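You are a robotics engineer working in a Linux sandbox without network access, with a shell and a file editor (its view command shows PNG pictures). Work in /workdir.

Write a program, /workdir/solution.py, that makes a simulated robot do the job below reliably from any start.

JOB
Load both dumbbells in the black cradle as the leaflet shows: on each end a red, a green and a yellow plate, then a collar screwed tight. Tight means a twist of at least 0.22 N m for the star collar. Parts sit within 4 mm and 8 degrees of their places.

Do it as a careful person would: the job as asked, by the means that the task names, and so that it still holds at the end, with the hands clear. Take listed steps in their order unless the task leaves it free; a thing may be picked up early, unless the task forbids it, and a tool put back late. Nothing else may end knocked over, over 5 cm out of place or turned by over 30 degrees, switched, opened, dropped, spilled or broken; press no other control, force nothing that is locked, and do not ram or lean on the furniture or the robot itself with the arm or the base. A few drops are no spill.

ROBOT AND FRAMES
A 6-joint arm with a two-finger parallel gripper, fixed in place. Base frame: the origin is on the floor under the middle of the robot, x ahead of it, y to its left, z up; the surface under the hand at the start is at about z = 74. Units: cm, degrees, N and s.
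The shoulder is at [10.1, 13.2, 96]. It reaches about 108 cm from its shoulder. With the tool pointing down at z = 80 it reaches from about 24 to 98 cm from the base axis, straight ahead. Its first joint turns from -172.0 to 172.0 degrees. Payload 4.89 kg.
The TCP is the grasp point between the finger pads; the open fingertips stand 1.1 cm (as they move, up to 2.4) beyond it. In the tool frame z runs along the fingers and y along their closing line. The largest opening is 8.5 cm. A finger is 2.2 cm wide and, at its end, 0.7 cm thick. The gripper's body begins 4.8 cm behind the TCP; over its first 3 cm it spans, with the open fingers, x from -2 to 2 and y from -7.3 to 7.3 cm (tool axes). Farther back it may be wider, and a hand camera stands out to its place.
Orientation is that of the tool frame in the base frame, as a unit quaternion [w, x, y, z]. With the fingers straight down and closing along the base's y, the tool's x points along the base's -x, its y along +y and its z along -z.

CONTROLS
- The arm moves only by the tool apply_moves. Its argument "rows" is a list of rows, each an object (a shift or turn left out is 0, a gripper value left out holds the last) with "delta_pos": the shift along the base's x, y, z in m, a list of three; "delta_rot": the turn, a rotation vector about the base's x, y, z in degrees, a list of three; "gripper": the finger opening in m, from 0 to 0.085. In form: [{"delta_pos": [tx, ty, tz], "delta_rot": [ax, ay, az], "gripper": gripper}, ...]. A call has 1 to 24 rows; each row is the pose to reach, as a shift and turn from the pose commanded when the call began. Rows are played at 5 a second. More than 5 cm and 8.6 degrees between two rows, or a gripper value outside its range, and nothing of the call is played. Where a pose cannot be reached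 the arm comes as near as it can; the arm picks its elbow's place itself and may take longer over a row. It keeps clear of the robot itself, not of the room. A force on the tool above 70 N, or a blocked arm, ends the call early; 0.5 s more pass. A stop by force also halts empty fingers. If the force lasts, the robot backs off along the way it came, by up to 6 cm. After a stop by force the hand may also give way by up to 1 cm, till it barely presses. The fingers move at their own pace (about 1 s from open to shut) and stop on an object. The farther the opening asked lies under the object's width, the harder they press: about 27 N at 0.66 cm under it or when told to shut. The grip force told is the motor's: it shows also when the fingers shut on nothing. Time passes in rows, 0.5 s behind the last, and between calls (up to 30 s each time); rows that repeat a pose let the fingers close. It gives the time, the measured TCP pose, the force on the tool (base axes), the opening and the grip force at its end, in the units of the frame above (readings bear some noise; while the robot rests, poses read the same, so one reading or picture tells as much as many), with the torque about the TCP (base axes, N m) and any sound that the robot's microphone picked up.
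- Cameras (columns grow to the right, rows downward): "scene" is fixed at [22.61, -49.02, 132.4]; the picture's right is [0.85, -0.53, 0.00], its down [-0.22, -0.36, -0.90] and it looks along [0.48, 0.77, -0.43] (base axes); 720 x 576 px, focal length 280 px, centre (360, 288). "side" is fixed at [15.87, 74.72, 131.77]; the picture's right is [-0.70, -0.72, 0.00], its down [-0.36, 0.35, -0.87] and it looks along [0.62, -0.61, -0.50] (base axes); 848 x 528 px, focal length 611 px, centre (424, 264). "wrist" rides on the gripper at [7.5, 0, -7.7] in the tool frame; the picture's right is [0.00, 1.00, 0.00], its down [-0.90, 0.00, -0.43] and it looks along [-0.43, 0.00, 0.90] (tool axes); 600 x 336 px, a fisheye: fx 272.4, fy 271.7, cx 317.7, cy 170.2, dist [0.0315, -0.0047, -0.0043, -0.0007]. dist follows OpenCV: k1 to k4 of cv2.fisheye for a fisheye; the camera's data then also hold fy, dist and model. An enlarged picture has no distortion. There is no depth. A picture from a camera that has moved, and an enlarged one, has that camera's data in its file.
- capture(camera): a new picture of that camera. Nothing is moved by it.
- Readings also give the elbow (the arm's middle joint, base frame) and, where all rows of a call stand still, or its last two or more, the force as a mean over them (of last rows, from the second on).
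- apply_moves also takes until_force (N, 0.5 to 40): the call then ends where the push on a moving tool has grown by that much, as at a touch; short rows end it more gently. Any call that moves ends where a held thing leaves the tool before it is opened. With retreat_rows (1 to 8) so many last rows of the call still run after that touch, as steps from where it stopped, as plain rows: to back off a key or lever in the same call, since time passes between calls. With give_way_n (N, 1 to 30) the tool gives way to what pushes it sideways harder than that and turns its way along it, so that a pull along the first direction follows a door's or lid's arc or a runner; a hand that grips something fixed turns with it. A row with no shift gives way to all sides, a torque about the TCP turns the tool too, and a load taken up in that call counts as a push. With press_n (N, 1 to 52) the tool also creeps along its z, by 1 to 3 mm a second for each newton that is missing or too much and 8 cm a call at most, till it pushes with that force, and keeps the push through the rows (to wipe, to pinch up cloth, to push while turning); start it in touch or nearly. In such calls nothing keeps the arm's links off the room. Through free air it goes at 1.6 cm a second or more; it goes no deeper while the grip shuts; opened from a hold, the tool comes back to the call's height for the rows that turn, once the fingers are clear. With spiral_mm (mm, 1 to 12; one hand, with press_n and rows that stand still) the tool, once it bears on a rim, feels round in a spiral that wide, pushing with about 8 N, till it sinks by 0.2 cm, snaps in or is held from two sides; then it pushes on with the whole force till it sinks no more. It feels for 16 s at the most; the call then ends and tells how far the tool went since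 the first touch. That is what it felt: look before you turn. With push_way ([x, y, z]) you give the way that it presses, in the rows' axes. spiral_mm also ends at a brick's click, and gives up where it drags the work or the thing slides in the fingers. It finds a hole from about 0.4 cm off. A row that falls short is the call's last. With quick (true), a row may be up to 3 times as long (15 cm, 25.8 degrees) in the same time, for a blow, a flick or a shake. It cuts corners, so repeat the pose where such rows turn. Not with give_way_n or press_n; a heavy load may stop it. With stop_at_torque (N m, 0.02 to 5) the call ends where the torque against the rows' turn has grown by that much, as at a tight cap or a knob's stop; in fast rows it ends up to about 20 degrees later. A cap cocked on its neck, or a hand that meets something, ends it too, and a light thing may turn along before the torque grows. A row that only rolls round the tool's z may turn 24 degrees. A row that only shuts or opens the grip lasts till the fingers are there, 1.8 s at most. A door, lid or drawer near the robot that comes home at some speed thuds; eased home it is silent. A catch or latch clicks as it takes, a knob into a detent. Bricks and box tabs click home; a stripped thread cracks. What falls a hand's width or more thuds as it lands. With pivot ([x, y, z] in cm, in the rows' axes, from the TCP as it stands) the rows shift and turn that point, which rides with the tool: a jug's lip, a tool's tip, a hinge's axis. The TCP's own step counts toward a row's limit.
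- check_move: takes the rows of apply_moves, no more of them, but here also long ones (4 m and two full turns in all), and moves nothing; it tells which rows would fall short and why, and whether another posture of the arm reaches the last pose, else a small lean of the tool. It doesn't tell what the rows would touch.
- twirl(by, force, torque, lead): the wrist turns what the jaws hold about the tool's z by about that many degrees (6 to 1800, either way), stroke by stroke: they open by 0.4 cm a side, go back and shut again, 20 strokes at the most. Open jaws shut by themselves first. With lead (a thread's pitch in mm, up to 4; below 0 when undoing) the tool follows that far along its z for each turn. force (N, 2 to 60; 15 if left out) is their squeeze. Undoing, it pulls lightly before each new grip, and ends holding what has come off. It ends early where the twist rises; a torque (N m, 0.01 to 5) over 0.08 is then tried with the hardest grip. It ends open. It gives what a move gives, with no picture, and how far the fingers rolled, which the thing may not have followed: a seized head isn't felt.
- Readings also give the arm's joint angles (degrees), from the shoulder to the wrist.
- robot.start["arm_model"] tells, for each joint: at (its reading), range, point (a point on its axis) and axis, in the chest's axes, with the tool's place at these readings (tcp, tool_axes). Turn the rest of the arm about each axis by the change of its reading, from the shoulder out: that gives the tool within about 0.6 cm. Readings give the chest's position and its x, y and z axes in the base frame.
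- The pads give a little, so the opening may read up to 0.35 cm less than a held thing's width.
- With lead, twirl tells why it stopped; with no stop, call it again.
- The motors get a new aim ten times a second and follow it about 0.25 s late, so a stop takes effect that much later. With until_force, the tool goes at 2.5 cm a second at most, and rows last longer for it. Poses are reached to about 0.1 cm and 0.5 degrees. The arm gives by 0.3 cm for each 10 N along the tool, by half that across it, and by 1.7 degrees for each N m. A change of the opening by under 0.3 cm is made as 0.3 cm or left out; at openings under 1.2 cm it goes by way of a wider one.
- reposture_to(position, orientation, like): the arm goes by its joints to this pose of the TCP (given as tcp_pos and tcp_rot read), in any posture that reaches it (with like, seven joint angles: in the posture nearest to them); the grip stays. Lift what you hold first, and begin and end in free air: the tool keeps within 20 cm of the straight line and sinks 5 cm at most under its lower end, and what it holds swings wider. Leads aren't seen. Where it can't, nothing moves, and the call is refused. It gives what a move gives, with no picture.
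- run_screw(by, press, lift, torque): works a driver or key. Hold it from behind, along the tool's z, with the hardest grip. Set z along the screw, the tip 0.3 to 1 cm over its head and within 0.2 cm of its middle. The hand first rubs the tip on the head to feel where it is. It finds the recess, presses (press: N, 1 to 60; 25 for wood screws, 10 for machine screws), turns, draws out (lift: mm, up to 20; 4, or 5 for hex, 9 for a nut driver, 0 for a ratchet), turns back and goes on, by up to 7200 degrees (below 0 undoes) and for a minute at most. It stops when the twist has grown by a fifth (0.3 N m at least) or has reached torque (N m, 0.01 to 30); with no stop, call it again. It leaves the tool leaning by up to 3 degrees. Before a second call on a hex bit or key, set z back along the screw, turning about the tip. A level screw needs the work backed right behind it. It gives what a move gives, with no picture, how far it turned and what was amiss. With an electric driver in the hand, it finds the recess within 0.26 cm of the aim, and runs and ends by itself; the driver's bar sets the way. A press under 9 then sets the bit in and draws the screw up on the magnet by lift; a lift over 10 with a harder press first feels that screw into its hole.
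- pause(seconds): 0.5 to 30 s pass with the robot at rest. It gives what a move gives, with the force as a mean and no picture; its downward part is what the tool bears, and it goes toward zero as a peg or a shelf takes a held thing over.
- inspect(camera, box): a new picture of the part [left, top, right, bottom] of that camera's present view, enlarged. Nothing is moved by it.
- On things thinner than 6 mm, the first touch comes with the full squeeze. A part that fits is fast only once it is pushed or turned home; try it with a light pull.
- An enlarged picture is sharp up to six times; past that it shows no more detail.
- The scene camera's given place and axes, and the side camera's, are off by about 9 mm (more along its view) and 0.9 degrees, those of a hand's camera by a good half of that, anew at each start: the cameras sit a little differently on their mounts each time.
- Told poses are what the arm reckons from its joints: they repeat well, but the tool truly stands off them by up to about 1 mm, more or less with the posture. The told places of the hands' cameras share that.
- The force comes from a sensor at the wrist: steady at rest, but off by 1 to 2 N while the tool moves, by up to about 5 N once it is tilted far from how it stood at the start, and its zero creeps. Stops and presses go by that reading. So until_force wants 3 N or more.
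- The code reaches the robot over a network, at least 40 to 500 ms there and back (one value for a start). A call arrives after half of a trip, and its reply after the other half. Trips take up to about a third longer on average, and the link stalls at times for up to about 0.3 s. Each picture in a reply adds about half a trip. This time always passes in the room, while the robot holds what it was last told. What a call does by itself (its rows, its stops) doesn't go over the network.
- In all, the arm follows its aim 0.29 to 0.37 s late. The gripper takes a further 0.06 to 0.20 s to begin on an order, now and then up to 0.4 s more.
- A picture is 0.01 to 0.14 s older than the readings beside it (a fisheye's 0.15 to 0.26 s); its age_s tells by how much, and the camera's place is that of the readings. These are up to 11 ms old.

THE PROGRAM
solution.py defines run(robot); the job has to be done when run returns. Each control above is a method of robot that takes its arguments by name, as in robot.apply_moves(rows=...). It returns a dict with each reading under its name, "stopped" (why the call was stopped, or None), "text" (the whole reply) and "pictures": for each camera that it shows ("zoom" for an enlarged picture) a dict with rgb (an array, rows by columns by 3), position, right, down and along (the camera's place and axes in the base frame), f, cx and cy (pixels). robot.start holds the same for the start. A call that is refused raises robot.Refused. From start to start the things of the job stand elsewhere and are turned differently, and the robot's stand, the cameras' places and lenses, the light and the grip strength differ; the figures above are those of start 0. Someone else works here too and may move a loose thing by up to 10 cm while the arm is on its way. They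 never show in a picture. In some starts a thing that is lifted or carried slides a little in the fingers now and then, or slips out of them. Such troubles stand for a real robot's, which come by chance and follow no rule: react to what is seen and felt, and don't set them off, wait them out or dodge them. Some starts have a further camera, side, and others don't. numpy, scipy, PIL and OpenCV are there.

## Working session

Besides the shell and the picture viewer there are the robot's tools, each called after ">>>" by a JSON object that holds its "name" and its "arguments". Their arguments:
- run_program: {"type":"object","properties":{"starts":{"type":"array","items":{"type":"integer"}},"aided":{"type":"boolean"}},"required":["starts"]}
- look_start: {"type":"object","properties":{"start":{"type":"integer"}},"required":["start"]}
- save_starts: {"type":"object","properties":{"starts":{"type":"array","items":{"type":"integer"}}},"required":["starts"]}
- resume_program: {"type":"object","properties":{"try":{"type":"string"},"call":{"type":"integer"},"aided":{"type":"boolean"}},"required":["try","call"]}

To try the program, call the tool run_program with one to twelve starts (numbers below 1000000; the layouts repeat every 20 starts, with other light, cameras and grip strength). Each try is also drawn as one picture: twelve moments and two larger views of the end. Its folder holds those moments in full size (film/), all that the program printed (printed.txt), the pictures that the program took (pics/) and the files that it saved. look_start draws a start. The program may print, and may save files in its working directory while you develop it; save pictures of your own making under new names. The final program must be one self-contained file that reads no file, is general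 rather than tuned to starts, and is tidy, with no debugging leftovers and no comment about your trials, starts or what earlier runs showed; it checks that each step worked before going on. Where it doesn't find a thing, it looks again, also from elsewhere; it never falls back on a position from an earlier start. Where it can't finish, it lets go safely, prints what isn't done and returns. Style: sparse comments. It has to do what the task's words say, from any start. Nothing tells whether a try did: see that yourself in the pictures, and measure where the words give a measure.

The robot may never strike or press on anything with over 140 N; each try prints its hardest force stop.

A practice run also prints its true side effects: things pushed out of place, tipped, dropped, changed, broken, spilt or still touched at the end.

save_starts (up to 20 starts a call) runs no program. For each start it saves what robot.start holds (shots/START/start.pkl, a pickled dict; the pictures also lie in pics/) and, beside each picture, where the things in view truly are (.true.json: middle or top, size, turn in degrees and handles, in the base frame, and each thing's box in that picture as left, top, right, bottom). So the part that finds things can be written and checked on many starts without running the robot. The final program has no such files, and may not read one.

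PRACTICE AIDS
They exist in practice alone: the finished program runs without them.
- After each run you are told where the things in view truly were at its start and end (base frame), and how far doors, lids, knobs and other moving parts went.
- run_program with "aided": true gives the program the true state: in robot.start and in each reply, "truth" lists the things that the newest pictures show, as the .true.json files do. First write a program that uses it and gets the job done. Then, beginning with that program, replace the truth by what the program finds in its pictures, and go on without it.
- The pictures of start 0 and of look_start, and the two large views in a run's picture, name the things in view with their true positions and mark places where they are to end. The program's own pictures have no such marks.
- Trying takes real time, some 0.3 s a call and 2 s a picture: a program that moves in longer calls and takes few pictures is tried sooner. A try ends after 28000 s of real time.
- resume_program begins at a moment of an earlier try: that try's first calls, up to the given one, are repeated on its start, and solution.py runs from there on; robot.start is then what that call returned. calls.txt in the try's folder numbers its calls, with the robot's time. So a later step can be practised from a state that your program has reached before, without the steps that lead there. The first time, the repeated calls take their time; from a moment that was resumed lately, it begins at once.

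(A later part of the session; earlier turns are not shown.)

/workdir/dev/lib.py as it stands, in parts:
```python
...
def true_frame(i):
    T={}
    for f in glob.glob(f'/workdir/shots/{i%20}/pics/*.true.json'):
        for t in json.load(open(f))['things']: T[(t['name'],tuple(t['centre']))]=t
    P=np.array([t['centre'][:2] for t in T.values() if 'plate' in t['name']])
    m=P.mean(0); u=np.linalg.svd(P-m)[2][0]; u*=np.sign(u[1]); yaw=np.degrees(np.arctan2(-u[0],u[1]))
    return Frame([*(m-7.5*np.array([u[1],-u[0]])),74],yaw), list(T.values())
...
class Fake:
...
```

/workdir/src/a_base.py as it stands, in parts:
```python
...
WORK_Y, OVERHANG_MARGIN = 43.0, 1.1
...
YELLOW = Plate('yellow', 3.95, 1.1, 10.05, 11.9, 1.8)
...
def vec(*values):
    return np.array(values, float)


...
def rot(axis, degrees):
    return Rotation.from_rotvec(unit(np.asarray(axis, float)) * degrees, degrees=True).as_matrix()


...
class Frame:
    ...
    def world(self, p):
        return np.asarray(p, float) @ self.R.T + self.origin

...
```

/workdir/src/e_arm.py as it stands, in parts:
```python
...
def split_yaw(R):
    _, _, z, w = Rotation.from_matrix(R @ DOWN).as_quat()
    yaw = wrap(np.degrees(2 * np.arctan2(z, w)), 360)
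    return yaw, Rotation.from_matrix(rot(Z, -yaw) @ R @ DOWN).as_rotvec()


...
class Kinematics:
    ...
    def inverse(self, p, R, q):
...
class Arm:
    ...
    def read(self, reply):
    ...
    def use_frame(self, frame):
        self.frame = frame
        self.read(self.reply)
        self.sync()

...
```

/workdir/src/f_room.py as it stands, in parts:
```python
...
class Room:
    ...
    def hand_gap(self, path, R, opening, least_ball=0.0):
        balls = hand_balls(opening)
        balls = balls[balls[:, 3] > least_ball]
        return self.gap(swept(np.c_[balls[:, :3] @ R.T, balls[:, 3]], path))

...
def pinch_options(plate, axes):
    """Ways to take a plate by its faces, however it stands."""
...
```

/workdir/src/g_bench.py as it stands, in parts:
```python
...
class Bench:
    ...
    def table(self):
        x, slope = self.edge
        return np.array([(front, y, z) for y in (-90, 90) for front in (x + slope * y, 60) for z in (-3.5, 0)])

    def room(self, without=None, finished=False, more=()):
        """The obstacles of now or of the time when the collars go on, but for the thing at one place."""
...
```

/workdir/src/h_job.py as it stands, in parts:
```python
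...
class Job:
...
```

```bash
cd /workdir && cat > dev/t33.py <<'EOF'
exec(open('/workdir/dev/lib.py').read())
def note(*a,**k): pass
job=Job(Fake(10)); F,T=true_frame(10); job.arm.use_frame(F); b=job.bench; arm=job.arm
b.leaflet=(vec(19,0,0),0); b.edge=(-24,0); b.cradled={7:0,-7:0}
K=arm.kinematics
for y in (-10,10,24):
    spot=vec(-24+OVERHANG_MARGIN,y,0.55); room=b.room(spot,more=[b.table()])
    seen=set()
    for R,hold,op,way,cost in pinch_options(YELLOW,rot(X,90)):
        p=spot-R@hold
        if room.hand_gap([p],R,op)>0.15:
            key=(tuple(R[:,2].round(2)),round(R[2,1]))
            if key in seen: continue
            seen.add(key)
            pw=F.world(p); Rw=F.R@R
            q=K.zero.copy(); sw=np.degrees(np.arctan2(pw[1],pw[0])-np.arctan2(K.tcp[1],K.tcp[0])); q[0]+=sw; q[-1]+=sw-split_yaw(Rw)[0]+split_yaw(K.tool)[0]
            print(y,R[:,2].round(2),'cam',R[:,0].round(2),round(split_yaw(R)[0]),K.inverse(pw,Rw,q))
EOF
python3 dev/t33.py | cut -c1-130 | head -70
```

```text
-10 [ 0.64 -0.77  0.  ] cam [ 0.77  0.64 -0.  ] -140 None
-10 [ 0.77 -0.64  0.  ] cam [ 0.64  0.77 -0.  ] -130 None
-10 [ 0.87 -0.5   0.  ] cam [ 0.5   0.87 -0.  ] -120 None
-10 [ 0.94 -0.34  0.  ] cam [ 0.34  0.94 -0.  ] -110 None
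-10 [ 0.98 -0.17  0.  ] cam [ 0.17  0.98 -0.  ] -100 None
-10 [ 1. -0.  0.] cam [ 0.  1. -0.] -90 None
-10 [ 0.98  0.17 -0.  ] cam [-0.17  0.98 -0.  ] -80 None
-10 [ 0.94  0.34 -0.  ] cam [-0.34  0.94 -0.  ] -70 [-122.36   49.24  130.17   89.31    7.35  -90.11]
-10 [ 0.87  0.5  -0.  ] cam [-0.5   0.87 -0.  ] -60 [-120.87   49.58  125.07   84.69   15.86  -89.96]
-10 [ 0.77  0.64 -0.  ] cam [-0.64  0.77 -0.  ] -50 [-118.99   50.86  116.65   77.52   23.99  -90.  ]
-10 [ 0.64  0.77 -0.  ] cam [-0.77  0.64 -0.  ] -40 [-115.42   52.05  111.42   73.48   30.4   -89.99]
-10 [ 0.5   0.87 -0.  ] cam [-0.87  0.5  -0.  ] -30 [-112.98   54.34  103.19   67.53   37.97  -90.  ]
-10 [ 0.64  0.77 -0.  ] cam [ 0.77 -0.64 -0.  ] 140 None
-10 [ 0.77  0.64 -0.  ] cam [ 0.64 -0.77 -0.  ] 130 None
-10 [ 0.87  0.5  -0.  ] cam [ 0.5  -0.87 -0.  ] 120 None
-10 [ 0.94  0.34 -0.  ] cam [ 0.34 -0.94  0.  ] 110 None
-10 [ 0.98  0.17 -0.  ] cam [ 0.17 -0.98  0.  ] 100 None
-10 [ 1.  0. -0.] cam [ 0. -1.  0.] 90 None
-10 [ 0.98 -0.17 -0.  ] cam [-0.17 -0.98  0.  ] 80 None
-10 [ 0.94 -0.34 -0.  ] cam [-0.34 -0.94  0.  ] 70 None
-10 [ 0.87 -0.5  -0.  ] cam [-0.5  -0.87  0.  ] 60 None
-10 [ 0.77 -0.64 -0.  ] cam [-0.64 -0.77  0.  ] 50 None
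-10 [ 0.64 -0.77 -0.  ] cam [-0.77 -0.64  0.  ] 40 None
-10 [ 0.5  -0.87 -0.  ] cam [-0.87 -0.5   0.  ] 30 None
10 [ 0.64 -0.77  0.  ] cam [ 0.77  0.64 -0.  ] -140 None
10 [ 0.77 -0.64  0.  ] cam [ 0.64  0.77 -0.  ] -130 None
10 [ 0.87 -0.5   0.  ] cam [ 0.5   0.87 -0.  ] -120 None
10 [ 0.94 -0.34  0.  ] cam [ 0.34  0.94 -0.  ] -110 None
10 [ 0.98 -0.17  0.  ] cam [ 0.17  0.98 -0.  ] -100 None
10 [ 1. -0.  0.] cam [ 0.  1. -0.] -90 None
10 [ 0.98  0.17 -0.  ] cam [-0.17  0.98 -0.  ] -80 None
10 [ 0.94  0.34 -0.  ] cam [-0.34  0.94 -0.  ] -70 None
10 [ 0.87  0.5  -0.  ] cam [-0.5   0.87 -0.  ] -60 None
10 [ 0.77  0.64 -0.  ] cam [-0.64  0.77 -0.  ] -50 [-105.91   50.26  139.65   99.86   10.89  -90.06]
10 [ 0.64  0.77 -0.  ] cam [-0.77  0.64 -0.  ] -40 [-101.69   49.37  134.13   93.49   16.68  -90.  ]
10 [ 0.5   0.87 -0.  ] cam [-0.87  0.5  -0.  ] -30 [-99.98  49.39 126.78  86.17  24.97 -90.  ]
10 [ 0.64  0.77 -0.  ] cam [ 0.77 -0.64 -0.  ] 140 None
10 [ 0.77  0.64 -0.  ] cam [ 0.64 -0.77 -0.  ] 130 None
10 [ 0.87  0.5  -0.  ] cam [ 0.5  -0.87 -0.  ] 120 None
10 [ 0.94  0.34 -0.  ] cam [ 0.34 -0.94  0.  ] 110 None
10 [ 0.98  0.17 -0.  ] cam [ 0.17 -0.98  0.  ] 100 None
10 [ 1.  0. -0.] cam [ 0. -1.  0.] 90 None
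10 [ 0.98 -0.17 -0.  ] cam [-0.17 -0.98  0.  ] 80 None
10 [ 0.94 -0.34 -0.  ] cam [-0.34 -0.94  0.  ] 70 None
10 [ 0.87 -0.5  -0.  ] cam [-0.5  -0.87  0.  ] 60 None
10 [ 0.77 -0.64 -0.  ] cam [-0.64 -0.77  0.  ] 50 None
10 [ 0.64 -0.77 -0.  ] cam [-0.77 -0.64  0.  ] 40 None
10 [ 0.5  -0.87 -0.  ] cam [-0.87 -0.5   0.  ] 30 None
24 [ 0.64 -0.77  0.  ] cam [ 0.77  0.64 -0.  ] -140 None
24 [ 0.77 -0.64  0.  ] cam [ 0.64  0.77 -0.  ] -130 None
24 [ 0.87 -0.5   0.  ] cam [ 0.5   0.87 -0.  ] -120 None
24 [ 0.94 -0.34  0.  ] cam [ 0.34  0.94 -0.  ] -110 None
24 [ 0.98 -0.17  0.  ] cam [ 0.17  0.98 -0.  ] -100 None
24 [ 1. -0.  0.] cam [ 0.  1. -0.] -90 None
24 [ 0.98  0.17 -0.  ] cam [-0.17  0.98 -0.  ] -80 None
24 [ 0.94  0.34 -0.  ] cam [-0.34  0.94 -0.  ] -70 None
24 [ 0.87  0.5  -0.  ] cam [-0.5   0.87 -0.  ] -60 None
24 [ 0.77  0.64 -0.  ] cam [-0.64  0.77 -0.  ] -50 None
24 [ 0.64  0.77 -0.  ] cam [-0.77  0.64 -0.  ] -40 None
24 [ 0.5   0.87 -0.  ] cam [-0.87  0.5  -0.  ] -30 [-82.48  49.56 135.69  95.17   7.47 -90.07]
24 [ 0.64  0.77 -0.  ] cam [ 0.77 -0.64 -0.  ] 140 None
24 [ 0.77  0.64 -0.  ] cam [ 0.64 -0.77 -0.  ] 130 None
24 [ 0.87  0.5  -0.  ] cam [ 0.5  -0.87 -0.  ] 120 None
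24 [ 0.94  0.34 -0.  ] cam [ 0.34 -0.94  0.  ] 110 None
24 [ 0.98  0.17 -0.  ] cam [ 0.17 -0.98  0.  ] 100 None
24 [ 1.  0. -0.] cam [ 0. -1.  0.] 90 None
24 [ 0.98 -0.17 -0.  ] cam [-0.17 -0.98  0.  ] 80 None
24 [ 0.94 -0.34 -0.  ] cam [-0.34 -0.94  0.  ] 70 None
24 [ 0.87 -0.5  -0.  ] cam [-0.5  -0.87  0.  ] 60 None
24 [ 0.77 -0.64 -0.  ] cam [-0.64 -0.77  0.  ] 50 None
```

```bash
cd /workdir && cat build.sh && wc -l src/*.py && cat src/a_base.py src/b_view.py src/c_fit.py
```

```text
#!/bin/bash
cd /workdir
if [ "$1" = final ]; then cat src/*.py | grep -v '#dbg$' > solution.py; else cat src/[a-y]_*.py dev/dbg.py ${2:-src/z_run.py} > solution.py; fi
python3 -m py_compile solution.py && wc -l solution.py
   92 src/a_base.py
   98 src/b_view.py
  175 src/c_fit.py
  252 src/d_find.py
  233 src/e_arm.py
  156 src/f_room.py
  227 src/g_bench.py
  621 src/h_job.py
   11 src/z_run.py
 1865 total
"""Loads two dumbbells in their cradle: bars, red, green and yellow plates, then the collars.

Lengths are in cm, angles in degrees. All work is done in the bench frame: its origin is on the
table top under the middle of the cradle, x points away from the robot and y runs along the bars.
"""
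from collections import Counter
from contextlib import suppress
from dataclasses import dataclass
from itertools import product

import cv2
import numpy as np
from scipy import ndimage, stats
from scipy.spatial import ConvexHull
from scipy.spatial.transform import Rotation

X, Y, Z = np.eye(3)
DOWN = np.diag([-1.0, 1.0, -1.0])
TABLE_GUESS = 74.0
CAMERA_AT = np.array([7.5, 0.0, -7.7])
CAMERA_TILT, MAST_HEADING = 25.5, -103.0
WIDE_ZOOM, PLATE_ZOOM, COLLAR_ZOOM = [190, 0, 446, 230], [198, 76, 438, 336], [208, 116, 428, 336]
SAFE_Z, COLLAR_LEAN, STIFFNESS = 23.0, 55.0, 55.0

BAR_X, AXIS_Z = 7.0, 10.5
BAR_HALF, FLANGE_D, BAR_LYING_Z = 13.1, 6.8, 2.1
BAR_WIDTHS, COLLAR_WIDTHS = (2.3, 3.1), (4.8, 6.1)
RACK_X, RACK_Y, RACK_FLOOR = 7.5, (19.5, 41.5), 0.6
WORK_Y, OVERHANG_MARGIN = 43.0, 1.1
COLLAR_H, COLLAR_TIPS, COLLAR_SEAT, PITCH, TIGHT = 1.8, 5.75, 11.5, 0.6, 0.22


@dataclass(frozen=True)
class Plate:
    """seat and release are distances from a bar's middle; tips is how near the fingertips come to the centre."""
    colour: str
    radius: float
    thick: float
    seat: float
    release: float
    tips: float

    @property
    def widths(self):
        return self.thick - 0.4, self.thick + 0.3


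RED = Plate('red', 5.75, 1.4, 7.5, 7.5, 2.8)
GREEN = Plate('green', 4.95, 1.3, 8.85, 11.0, 2.4)
YELLOW = Plate('yellow', 3.95, 1.1, 10.05, 11.9, 1.8)
PLATES = (RED, GREEN, YELLOW)
ENDS = [(x, side) for side in (1, -1) for x in (BAR_X, -BAR_X)]


class Trouble(Exception):
    """A step did not work out."""


def vec(*values):
    return np.array(values, float)


def unit(v):
    return v / (np.linalg.norm(v) + 1e-12)


def rot(axis, degrees):
    return Rotation.from_rotvec(unit(np.asarray(axis, float)) * degrees, degrees=True).as_matrix()


def turn_between(a, b):
    return Rotation.from_matrix(b @ a.T).as_rotvec(degrees=True)


def wrap(angle, period):
    return (angle + period / 2) % period - period / 2


class Frame:
    def __init__(self, origin=(0, 0, TABLE_GUESS), yaw=0.0):
        self.origin, self.yaw, self.R = np.array(origin, float), yaw, rot(Z, yaw)

    def local(self, p):
        return (np.asarray(p, float) - self.origin) @ self.R

    def world(self, p):
        return np.asarray(p, float) @ self.R.T + self.origin

    def moved(self, shift, yaw=0.0):
        return Frame(self.world(shift), self.yaw + yaw)


# ---------------------------------------------------------------- pictures

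class View:
    """A picture with its camera, placed in a frame; eye is the camera's mounting error."""

    def __init__(self, picture, frame, eye=np.zeros(6), fingers=()):
        self.fingers = fingers
        self.rgb = np.ascontiguousarray(picture['rgb'])
        self.h, self.w = self.rgb.shape[:2]
        u, _, vt = np.linalg.svd(np.array([picture[k] for k in ('right', 'down', 'along')], float))
        self.told = frame.local(picture['position']), u @ vt @ frame.R
        self.f = vec(picture['f'], picture.get('fy', picture['f']))
        self.centre = vec(picture['cx'], picture['cy']) - 0.5
        self.dist = picture['dist'] if picture.get('model') == 'fisheye' else None
        self.mount(eye)

    def mount(self, eye):
        place, axes = self.told
        self.place = place + eye[:3] @ axes
        self.axes = Rotation.from_rotvec(eye[3:], degrees=True).as_matrix().T @ axes

    def rebase(self, shift, yaw):
        step = Frame(shift, yaw)
        self.told = step.local(self.told[0]), self.told[1] @ step.R
        self.fingers = [step.local(part) for part in self.fingers]

    def project(self, points):
        q = (np.asarray(points, float) - self.place) @ self.axes.T
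        if self.dist is None:
            return q[..., :2] / np.maximum(q[..., 2:], 1e-2) * self.f + self.centre
        r = np.hypot(q[..., 0], q[..., 1]) + 1e-9
        t = np.arctan2(r, q[..., 2])
        bent = t * (1 + t * t * np.polyval(self.dist[::-1], np.minimum(t, 1.4) ** 2))
        return q[..., :2] * (bent / r)[..., None] * self.f + self.centre

    def inside(self, uv, margin=0):
        return ((uv >= margin) & (uv <= vec(self.w, self.h) - 1 - margin)).all(-1)

    def read(self, image, points):
        """Values of an image of this view at a 2-D array of points; zero outside."""
        uv = np.clip(self.project(points), -1e4, 1e4).astype(np.float32)
        return cv2.remap(image, uv[..., 0], uv[..., 1], cv2.INTER_LINEAR)


def channels(rgb, blur=0.7):
    return cv2.GaussianBlur(rgb.astype(np.float32), (0, 0), blur).transpose(2, 0, 1) + 6


def ramp(value, low, high):
    return np.clip((value - low) / (high - low), 0, 1).astype(np.float32)


def colour_map(rgb, colour):
    r, g, b = channels(rgb)
    if colour == 'red':
        return ramp(r / np.maximum(g, b), 1.6, 2.2)
    if colour == 'green':
        return ramp(g / np.maximum(r, 0.9 * b), 1.15, 1.5)
    return ramp(np.minimum(r, g) / b, 1.9, 2.8) * ramp(g / r, 0.55, 0.68)


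def grid(xs, ys, z):
    x, y = np.meshgrid(xs, ys, indexing='ij')
    return np.dstack([x, y, np.full_like(x, z)])


def find_bench(pictures, frame=Frame()):
    """Rough bench frame from the two rows of plates and the dark cradle between them."""
    xs, ys, half = np.arange(-40.0, 170), np.arange(-150.0, 151), 50
    red, green, dark, light = np.zeros((4, len(xs), len(ys)), np.float32)
    for picture in pictures:
        view = View(picture, frame)
        value = channels(view.rgb)[0]
        level = np.percentile(value, 92)
        red += view.read(colour_map(view.rgb, 'red'), grid(xs, ys, 7.0))
        green += view.read(colour_map(view.rgb, 'green'), grid(xs, ys, 6.0))
        dark += view.read(ramp(value / level, 0.6, 0.35), grid(xs, ys, 0.5))
        light += view.read(ramp(value / level, 0.45, 0.7), grid(xs, ys, 0.0))
    maps = [m / len(pictures) for m in (red, green, dark, light)]
    cells = grid(np.arange(-half, half + 1.0), np.arange(-half, half + 1.0), 0)
    best = 0.0, None
    for yaw in np.arange(-90.0, 90.1, 2.5):
        x, y, _ = (cells @ rot(Z, yaw)).transpose(2, 0, 1)

        def mean(image, region):
            return np.maximum(cv2.filter2D(image, -1, region.astype(np.float32) / region.sum()), 0)

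        score = mean(maps[2], (abs(x) < 11) & (abs(y) < 6)) ** 2
        score *= mean(maps[3], (x > -22) & (x < 12) & (abs(y) < 16) & ((abs(y) > 8) | (x < -13)))
        for side in (-1, 1):
            rack = (abs(x - RACK_X) < 4) & (side * y > RACK_Y[0] - 1) & (side * y < RACK_Y[1] + 1)
            score *= np.sqrt(mean(maps[0], rack) * mean(maps[1], rack))
        i, j = np.unravel_index(score.argmax(), score.shape)
        if score[i, j] > best[0]:
            best = float(score[i, j]), frame.moved((xs[i], ys[j], 0), yaw)
    return best


# ---------------------------------------------------------------- shapes and outline fitting

def box(centre, size):
    corners = np.array([[i, j, k] for i in (-.5, .5) for j in (-.5, .5) for k in (-.5, .5)])
    return corners * size + centre


def lathe(profile, count=40):
    """Corners of a convex body round the y axis, from (y, radius) pairs."""
    angles = np.arange(count) * 2 * np.pi / count
    return np.concatenate([np.c_[r * np.cos(angles), np.full(count, y), r * np.sin(angles)] for y, r in profile])


def cradle_parts():
    parts = [box((0, 0, 0.365), (22.97, 12.98, 0.33))]
    for x in (-BAR_X, BAR_X):
        for y in (-4.9, 4.9):
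            parts.append(box((x, y, 4.2), (2.68, 1.48, 7.3)))
            section = ((0, 7.83), (2.68, 7.83), (2.68, 10.78), (2.23, 10.78), (0, 8.55))
            parts += [np.array([(x + side * a, y + b, z) for a, z in section for b in (-0.78, 0.78)])
                      for side in (-1, 1)]
    return parts


def plate_part(plate, count=72):
    r, t, edge = plate.radius, plate.thick / 2, 0.2
    return lathe([(-t, r - edge), (edge - t, r), (t - edge, r), (t, r - edge)], count)


def bar_parts():
    rod = lathe([(-BAR_HALF, 1.05), (0.2 - BAR_HALF, 1.25), (BAR_HALF - 0.2, 1.25), (BAR_HALF, 1.05)], 24)
    flanges = [lathe([(side * 6.0, 2.42), (side * FLANGE_D, 2.42)], 6) for side in (-1, 1)]
    return [rod, lathe([(-6, 1.4), (6, 1.4)], 24), *flanges]


def bar_shine():
    """The part of a bar that looks like steel from above; its flanks mirror the table."""
    rod = lathe([(-BAR_HALF, 0.7), (0.2 - BAR_HALF, 0.92), (BAR_HALF - 0.2, 0.92), (BAR_HALF, 0.7)], 16)
    flanges = [box((0, side * 6.4, 1.55), (2.5, 0.8, 1.1)) for side in (-1, 1)]
    return [rod, lathe([(-6, 1.17), (6, 1.17)], 16), *flanges]


def collar_part():
    return lathe([(-COLLAR_H / 2, COLLAR_TIPS / 2), (COLLAR_H / 2, COLLAR_TIPS / 2)], 12)


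def collar_marks():
    """Short strokes along the rings and knobs of the upper face of a collar that lies round the z axis."""
    def arc(radius, z, angles):
        ends = np.radians(np.array(angles)[:, None] + (-1, 1))
        return np.dstack([radius * np.cos(ends), radius * np.sin(ends), z + 0 * ends])

    knob = arc(0.62, 0.5, range(-80, 81, 20)) + 2.22 * X
    rings = [arc(2.06, 0.88, range(0, 360, 12)), arc(1.38, 0.85, range(0, 360, 10))]
    return np.concatenate(rings + [knob @ rot(Z, 60 * k).T for k in range(6)])


def finger_parts(opening):
    """Both fingers in the tool frame, a little oversize."""
    w, tip = opening / 2, fingertip(opening)
    pad = box((0, w + 0.4, tip - 1.9), (2.4, 1.0, 4.0))
    link = np.r_[box((0, w + 1.7, tip - 4.4), (3.0, 3.4, 2.4)), box((0, 3.7, -7.5), (4.2, 6.4, 2))]
    return [part * (1, side, 1) for part in (pad, link) for side in (-1, 1)]


def paint(view, parts):
    mask = np.zeros((view.h, view.w), np.uint8)
    for part in parts:
        corners = np.round(np.clip(view.project(part), -1e4, 1e4) * 16).astype(np.int32)
        cv2.fillConvexPoly(mask, cv2.convexHull(corners), 1, shift=4)
    return mask


def outline(view, parts, cover=(), gap=5.0):
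    """Points on the free outline of convex parts: each as two corners and a share, with its normal."""
    corners = np.concatenate(parts)
    uv = view.project(corners).astype(np.float32)
    rows, first = [], 0
    for part in parts:
        a = first + cv2.convexHull(uv[first:first + len(part)], returnPoints=False)[:, 0]
        b = np.roll(a, -1)
        side = uv[b] - uv[a]
        length = np.linalg.norm(side, axis=1) + 1e-9
        normal = np.c_[side[:, 1], -side[:, 0]] / length[:, None]
        normal *= np.sign(((uv[a] - uv[a].mean(0)) * normal).sum(1))[:, None]
        walked = np.r_[0, np.cumsum(length)]
        at = np.arange(gap / 2, min(walked[-1], 6000), gap)
        k = np.searchsorted(walked, at, 'right') - 1
        rows.append((a[k], b[k], (at - walked[k]) / length[k], normal[k]))
        first += len(part)
    a, b, share, normal = map(np.concatenate, zip(*rows))
    points = view.project(corners[a] + (corners[b] - corners[a]) * share[:, None])
    free, taken = view.inside(points, 4), paint(view, [*parts, *cover])
    for step in (1.6, 4.5):
        u, v = np.clip(np.round(points + normal * step).astype(int), 0, [view.w - 1, view.h - 1]).T
        free &= taken[v, u] == 0
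    return a[free], b[free], share[free], normal[free], points[free]


def find_edges(image, points, normals, reach):
    """Offset and height of the strongest rise along each normal."""
    steps = np.arange(-reach - 1, reach + 1.01, 0.5)
    across = normals[:, ::-1] * (-1, 1)
    profile = 0
    for shift in (-1.5, 0, 1.5):
        uv = ((points + shift * across)[:, None] + normals[:, None] * steps[:, None]).astype(np.float32)
        profile = profile + cv2.remap(image, uv[..., 0], uv[..., 1], cv2.INTER_LINEAR, None, cv2.BORDER_REPLICATE) / 3
    rise, steps, i = profile[:, 4:] - profile[:, :-4], steps[2:-2], np.arange(len(points))
    k = np.argmax(rise * np.exp(-0.5 * (steps / reach) ** 2), 1)
    for _ in range(2):
        k = np.clip(k, 1, len(steps) - 2)
        k = k + (rise[i, k + 1] > rise[i, k]) - (rise[i, k - 1] > rise[i, k]).astype(int)
    k = np.clip(k, 1, len(steps) - 2)
    before, peak, after = rise[i, k - 1], rise[i, k], rise[i, k + 1]
    return steps[k] + np.clip(0.25 * (before - after) / np.minimum(before - 2 * peak + after, -1e-6), -.5, .5), peak


def fit_outline(shape, start, spread, views, images, reaches, floor, cover=()):
    """Fits shape(x) to edges that rise outward in the images; gives x and the share of outline found."""
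    start, spread = np.array(start, float), np.array(spread, float)
    x, found = start.copy(), 0.0
    for reach in reaches:
        parts, seen = shape(x), []
        for view, image in zip(views, images):
            a, b, share, normals, points = outline(view, parts, [*view.fingers, *cover])
            if len(a):
                offset, height = find_edges(image, points, normals, reach)
                seen.append((view, a, b, share[:, None], normals, points + normals * offset[:, None], height))
        if not seen:
            return x, 0.0

        def misses(values):
            corners = np.concatenate(shape(values))
            return np.concatenate([((view.project(corners[a] * (1 - t) + corners[b] * t) - edge) * n).sum(1)
                                   for view, a, b, t, n, edge, _ in seen])

        trust = ramp(np.concatenate([s[-1] for s in seen]), 0.5 * floor, 1.5 * floor)
        miss, step = misses(x), np.zeros(len(x))
        J = np.stack([(misses(x + nudge) - miss) / 1e-3 for nudge in np.eye(len(x)) * 1e-3], 1)
        for _ in range(8):
            weight = 0.1 * trust / (1 + ((miss + J @ step) / (0.15 * reach + 0.3)) ** 2)
            step = -np.linalg.solve(J.T @ (J * weight[:, None]) + np.diag(spread ** -2),
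                                    J.T @ (weight * miss) + (x - start) / spread ** 2)
        x = x + step
        found = float((trust * (abs(miss + J @ step) < 1.5)).mean())
    return x, found


def search(score, start, spread, rounds=6, count=400):
    """Random search that narrows in on the best of score(candidates); gives that one and its score."""
    random, mean, scatter = np.random.default_rng(0), np.array(start, float), np.diag(np.square(spread, dtype=float))
    for _ in range(rounds):
        tried = np.r_[[mean], random.multivariate_normal(mean, scatter, count)]
        scores = score(tried)
        best = tried[np.argsort(-scores)[:count // 20]]
        mean, scatter = best.mean(0), 0.25 * scatter + np.cov(best.T)
    return tried[scores.argmax()], float(scores.max())


def edge_field(image, blur):
    """Direction of the edges, whatever their sign and colour, as a vector of twice their angle."""
    gy, gx = np.gradient(np.sqrt(channels(image, blur)) * blur, axis=(1, 2))
    xx, yy, xy = (gx * gx).sum(0), (gy * gy).sum(0), (gx * gy).sum(0)
    return np.dstack([xx - yy, 2 * xy]) / (xx + yy + 0.04)[..., None]


def placed(parts, p, R=np.eye(3)):
    return [part @ R.T + p for part in parts]


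def brightness(view):
    value = channels(view.rgb, 0.6).mean(0)
    return value / np.percentile(value, 80)
```

```bash
cd /workdir && cat src/d_find.py
```

```text
# ---------------------------------------------------------------- finding things

def rough_cradle(view):
    """Shift and turn of the cradle's dark base in a view from above."""
    span = np.arange(-24, 24.01, 0.25)
    image = np.minimum(view.read(brightness(view), grid(span, span, 0.6)), 1)
    best = -np.inf, None
    for yaw in np.arange(-12.0, 12.1):
        x, y, _ = (grid(span[32:-32], span[32:-32], 0) @ rot(Z, yaw)).transpose(2, 0, 1)
        edge = np.maximum(abs(x) - 11.5, abs(y) - 6.5)
        template = (abs(edge - 0.6) < 0.6).astype(np.float32) - (abs(edge + 0.6) < 0.6)
        score = cv2.matchTemplate(image, template, cv2.TM_CCOEFF_NORMED)
        i, j = np.unravel_index(score.argmax(), score.shape)
        best = max(best, (score[i, j], (span[i + 64], span[j + 64], 0.0, yaw)))
    return best


def calibrate(views, eye, reaches):
    """Pose of the cradle and mounting error of the wrist camera, from views of the cradle all round."""
    parts, images = cradle_parts(), [brightness(view) for view in views]

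    def shape(x):
        for view in views:
            view.mount(x[4:])
        return placed(parts, x[:3], rot(Z, x[3]))

    spread = [3, 3, 0.15, 3, 0.6, 0.6, 1.2, 0.6, 0.6, 0.6]
    x, found = fit_outline(shape, [0, 0, 0, 0, *eye], spread, views, images, reaches, 0.12)
    return x[:3], x[3], x[4:], found


def warmth(view):
    r, _, b = channels(view.rgb)
    return np.log(r / b)


def table_warmth(view):
    points = grid(np.arange(-24, 0, 0.5), np.arange(-40, 40, 0.5), 0)
    values = view.read(warmth(view), points)[view.inside(view.project(points), 5)]
    return float(np.percentile(values, 60)) + 0.01


def surfaces(view, wood):
    """Maps of bare steel and of the wooden table, told apart by their warmth."""
    r, g, b = channels(view.rgb)
    cold, tint = wood - np.log(r / b), abs(np.log(g * g / r / b))
    plain = ramp(tint, 0.5, 0.3) * (1 - paint(view, view.fingers))
    return ramp(cold, 0.08, 0.22) * plain, ramp(abs(cold), 0.2, 0.08) * plain * ramp(r, 25, 40)


class Plan:
    """Steel and table as a view shows them, laid out flat at one height."""
    cell = 0.25
    xs, ys = np.arange(-42, 36, cell), np.arange(-58, 58, cell)

    def __init__(self, view, wood, z):
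        self.steel, self.table = (view.read(m, grid(self.xs, self.ys, z)) for m in surfaces(view, wood))

    def patch(self, half):
        span = np.arange(-half, half + 0.01, self.cell)
        return grid(span, span, 0)

    @staticmethod
    def mean(image, region):
        return cv2.filter2D(image, -1, region.astype(np.float32) / region.sum(), borderType=cv2.BORDER_CONSTANT)

    def peaks(self, score, least, apart):
        tops = (score >= least) & (score == ndimage.maximum_filter(score, int(apart / self.cell)))
        return [(score[i, j], i, j) for i, j in np.argwhere(tops)]


def spot_collars(view, wood):
    """Collars that lie on the table, as (score, position, yaw): two rings of edges with wood round them."""
    cell = 0.125
    xs, ys, span = np.arange(-30, 30, cell), np.arange(-50, 50, cell), np.arange(-4, 4.01, cell)
    cells = grid(xs, ys, COLLAR_H)
    a, b = edge_field(view.read(view.rgb, cells), 1.0).transpose(2, 0, 1)
    x, y, _ = grid(span, span, 0).transpose(2, 0, 1)
    r, angle = np.hypot(x, y), np.arctan2(x, y)
    score = ramp(Plan.mean(view.read(surfaces(view, wood)[1], cells), abs(r - 3.6) < 0.4), 0.3, 0.6) * (abs(ys) < WORK_Y)
    for radius in (1.38, 2.06):
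        ring = (abs(r - radius) < 0.13) / (abs(r - radius) < 0.13).sum()
        along = cv2.filter2D(a, -1, ring * np.cos(2 * angle)) + cv2.filter2D(b, -1, ring * np.sin(2 * angle))
        score = score * along.clip(0)
    tops = np.argwhere((score > 0.03) & (score == ndimage.maximum_filter(score, 33)))
    tops = sorted(tops, key=lambda top: -score[tuple(top)])[:6]
    fits = [fit_collar(view, vec(xs[i], ys[j], COLLAR_H / 2)) for i, j in tops]
    return [(found, p, yaw) for p, yaw, found in fits if found > 0.38 and abs(p[1]) < WORK_Y]


def spot_bars(view, wood):
    """Likely bars lying on the table, as (score, position, yaw)."""
    plan, yaws, scores = Plan(view, wood, BAR_LYING_Z), np.arange(-90, 90, 4.0), []
    for yaw in yaws:
        x, y, _ = abs(plan.patch(15) @ rot(Z, yaw)).transpose(2, 0, 1)
        score = plan.mean(plan.steel, (x < 0.9) & (y < 12.5)) ** 2
        for side in (-1, 1):
            across = side * (plan.patch(15) @ rot(Z, yaw))[..., 0]
            score *= np.sqrt(plan.mean(plan.table, (across > 1.9) & (across < 3.2) & (y < 12.5)).clip(0))
        scores.append(score * (1 - 0.3 * plan.mean(plan.steel, (x < 0.9) & (y > 13.3) & (y < 14.8))))
    best, which = np.max(scores, 0), np.argmax(scores, 0)
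    return [(s, vec(plan.xs[i], plan.ys[j], BAR_LYING_Z), yaws[which[i, j]]) for s, i, j in plan.peaks(best, 0.6, 14)]


def fit_lying(view, wood, parts, p, yaw, reaches, cover=()):
    """Position, yaw and share found of a steel part on the table."""
    def shape(x):
        return placed(parts, (x[0], x[1], p[2]), rot(Z, x[2]))

    image = ramp(warmth(view), wood - 0.4, wood + 0.03)
    x, found = fit_outline(shape, [p[0], p[1], yaw], [1, 1, 15], [view], [image], reaches, 0.15, cover)
    return vec(x[0], x[1], p[2]), x[2], found


def fit_collar(view, p, R=np.eye(3), spread=(0.4, 0.4, 20)):
    """Centre and turn of a collar whose axis is R's z, and how well its marks lie along edges."""
    marks, free, x = collar_marks(), 1 - paint(view, view.fingers), np.zeros(3)
    scale = 10 * np.linalg.norm(view.project(p + 0.1 * view.axes[0]) - view.project(p))

    def score(tried):
        turns = Rotation.from_rotvec(tried[:, 2:] * Z, degrees=True).as_matrix()
        strokes = (np.einsum('nij,mkj->nmki', turns, marks) + tried[:, None, None] * (1, 1, 0)) @ R.T + p
        du, dv = np.diff(view.project(strokes), axis=2)[:, :, 0].transpose(2, 0, 1)
        a, b = view.read(field, strokes.mean(2)).transpose(2, 0, 1)
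        return ((a * (dv * dv - du * du) - 2 * b * du * dv) / (du * du + dv * dv + 1e-12)).mean(1)

    for blur, share in ((0.15, 1), (0.06, 0.25)):
        field = edge_field(view.rgb, max(0.8, blur * scale)) * free[..., None]
        x, found = search(score, x, share * np.array(spread), 5, 200)
    return p + R @ (x * (1, 1, 0)), x[2], found


def spot_plates(view, plate, side):
    """Likely places of plates of one colour in a rack, as (score, position)."""
    image, body, scores = colour_map(view.rgb, plate.colour), plate_part(plate), []
    ys = side * np.arange(RACK_Y[0] - 2, RACK_Y[1] + 2.1, 0.25)
    arc = np.radians(np.arange(-75, 30, 5.0))
    rim = np.c_[np.sin(arc), 0 * arc, np.cos(arc)] * plate.radius + (RACK_X, 0, RACK_FLOOR + plate.radius)
    seen = view.read(image, rim + ys[:, None, None] * Y).mean(1)
    for y in ys:
        mask = paint(view, [body + (RACK_X, y, RACK_FLOOR + plate.radius)])
        border = cv2.dilate(mask, np.ones((7, 7), np.uint8)) - mask
        scores.append(cv2.mean(image, mask)[0] - cv2.mean(image, border)[0])
    scores = np.array(scores) * seen
    tops = (scores > 0.35) & (scores == ndimage.maximum_filter(scores, 23))
    return [(s, vec(RACK_X, y, RACK_FLOOR + plate.radius)) for s, y in zip(scores[tops], ys[tops])]


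def spot_on_bar(view, plate, x, side):
    """The place along a bar's end where a plate's colour shows most."""
    arc, ys = np.radians(np.arange(-60, 40, 4.0)), side * np.arange(6, 14, 0.1)
    rim = np.c_[np.sin(arc), 0 * arc, np.cos(arc)] * plate.radius + (x, 0, AXIS_Z - 0.1)
    seen = view.read(colour_map(view.rgb, plate.colour), rim + ys[:, None, None] * Y).mean(1)
    return vec(x, ys[ndimage.uniform_filter1d(seen, int(plate.thick * 10) | 1).argmax()], AXIS_Z - 0.1)


def fit_plate(views, plate, p, R, spread, reaches, cover=()):
    """Centre, axes and share found of a plate whose axis is near R's y."""
    body, images = plate_part(plate), [-plate_shade(view, plate) for view in views]

    def axes(x):
        return R @ rot(X, x[3]) @ rot(Z, x[4])

    x, found = fit_outline(lambda x: placed([body], x[:3], axes(x)), [*p, 0, 0], spread, views, images, reaches,
                           0.15, cover)
    return x[:3], axes(x), found


def unexplained(view, plate, known):
    """Where a view shows a plate's colour, but for the plates that are known."""
    taken = cv2.dilate(paint(view, known), np.ones((5, 5), np.uint8))
    return colour_map(view.rgb, plate.colour) * (1 - taken)


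def spot_strays(views, plate, known):
    """Places where the views agree on a patch of a plate's colour that no known plate accounts for."""
    xs, ys, heights, scores = np.arange(-28, 26, 0.5), np.arange(-54, 50, 0.5), (1, 3.5, 6), []
    images = [unexplained(view, plate, known) for view in views]
    for z in heights:
        cells = grid(xs, ys, z)
        votes = [np.sqrt(cv2.blur(view.read(image, cells), (9, 9)).clip(0)) for view, image in zip(views, images)]
        scores.append(np.sort(votes, 0)[-3:].mean(0))
    best, which = np.max(scores, 0), np.argmax(scores, 0)
    tops = np.argwhere((best > 0.25) & (best == ndimage.maximum_filter(best, 13)))
    return [(best[i, j], vec(xs[i], ys[j], heights[which[i, j]])) for i, j in tops if ys[j] > -WORK_Y]


def pose_stray(views, plate, place, known, others):
    """Rough centre and axes of a plate near a place: the pose whose rays cover most colour and least else."""
    origins, rays, weights = [], [], []
    for view in views:
        image = unexplained(view, plate, known)
        weight = image - (1 - image) * (1 - paint(view, [*known, *others, *view.fingers])) * 0.6
        across = view.axes[:2]
        points = grid(*[np.arange(-10, 10.1, 0.5)] * 2, 0)[..., :2] @ across + place
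        seen = view.read(weight.astype(np.float32), points).ravel()
        way = points.reshape(-1, 3)[abs(seen) > 0.05] - view.place
        rays.append(way / np.linalg.norm(way, axis=1)[:, None])
        origins.append(np.tile(view.place, (len(way), 1)))
        weights.append(seen[abs(seen) > 0.05])
    origins, rays, weights = (np.concatenate(a).astype(np.float32) for a in (origins, rays, weights))

    def score(tried):
        centre = tried[:, :3].astype(np.float32)
        axis = (tried[:, 3:] / np.linalg.norm(tried[:, 3:], axis=1)[:, None]).astype(np.float32)
        height, slope = axis @ origins.T - (axis * centre).sum(1)[:, None], axis @ rays.T + 1e-6
        ahead = (origins * rays).sum(1) - centre @ rays.T
        apart = (origins ** 2).sum(1) - 2 * centre @ origins.T + (centre ** 2).sum(1)[:, None]
        half = plate.thick / 2 / abs(slope)
        t = np.clip((height * slope - ahead) / (1.001 - slope ** 2), -height / slope - half, -height / slope + half)
        inside = apart + 2 * t * ahead + t * t - (height + t * slope) ** 2 < plate.radius ** 2
        lowest = centre[:, 2] - plate.radius * np.hypot(*axis[:, :2].T) - plate.thick / 2 * abs(axis[:, 2])
        return inside @ weights + 100 * np.minimum(lowest + 0.2, 0)

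    axes = [unit(vec(i, j, k)) for i in (-1, 0, 1) for j in (-1, 0, 1) for k in (0, 1) if (k, j, i) > (0, 0, 0)]
    x, _ = max((search(score, [*place, *axis], [1.5, 1.5, 1.5, 0.25, 0.25, 0.25], 7, 120) for axis in axes),
               key=lambda result: result[1])
    return x[:3], Rotation.align_vectors([x[3:]], [Y])[0].as_matrix()


def plate_shade(view, plate):
    r, g, b = np.log(channels(view.rgb))
    if plate.colour == 'red':
        return ramp(r - g, 0.15, 1.1)
    if plate.colour == 'green':
        return ramp(g - r, -0.05, 0.7)
    return ramp(g - b, 0.2, 1.2) * ramp(g - r, -0.7, -0.4)


def find_leaflet(view, wood):
    """Middle of the foot of the leaflet's board behind the cradle, and its yaw."""
    plan, best = Plan(view, wood, 0), (-1, None, None)
    allowed = (plan.xs[:, None] > 11) & (abs(plan.ys) < 20)
    for yaw in np.arange(-30, 31, 2.0):
        x, y, _ = (plan.patch(21) @ rot(Z, yaw)).transpose(2, 0, 1)
        front, board = ((side * x > 0.1) & (side * x < 1.3) & (abs(y) < 21) for side in (-1, 1))
        score = (plan.mean(plan.table, front) - plan.mean(plan.table, board)) * allowed
        i, j = np.unravel_index(score.argmax(), score.shape)
        if score[i, j] > best[0]:
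            best = score[i, j], vec(plan.xs[i], plan.ys[j], 0), yaw
    return best


def find_table_edge(view, wood):
    """The table's front edge, as its x at y = 0 and its slope."""
    xs, ys = np.arange(-32, -14, 0.05), np.arange(-36, 20, 1.0)
    table = ndimage.uniform_filter1d(view.read(surfaces(view, wood)[1], grid(xs, ys, 0)), 21, 0)
    edge = xs[(table > 0.5).argmax(0)] + 0.15
    slope, x, *_ = stats.theilslopes(edge, ys, method='joint')
    return x, slope
```

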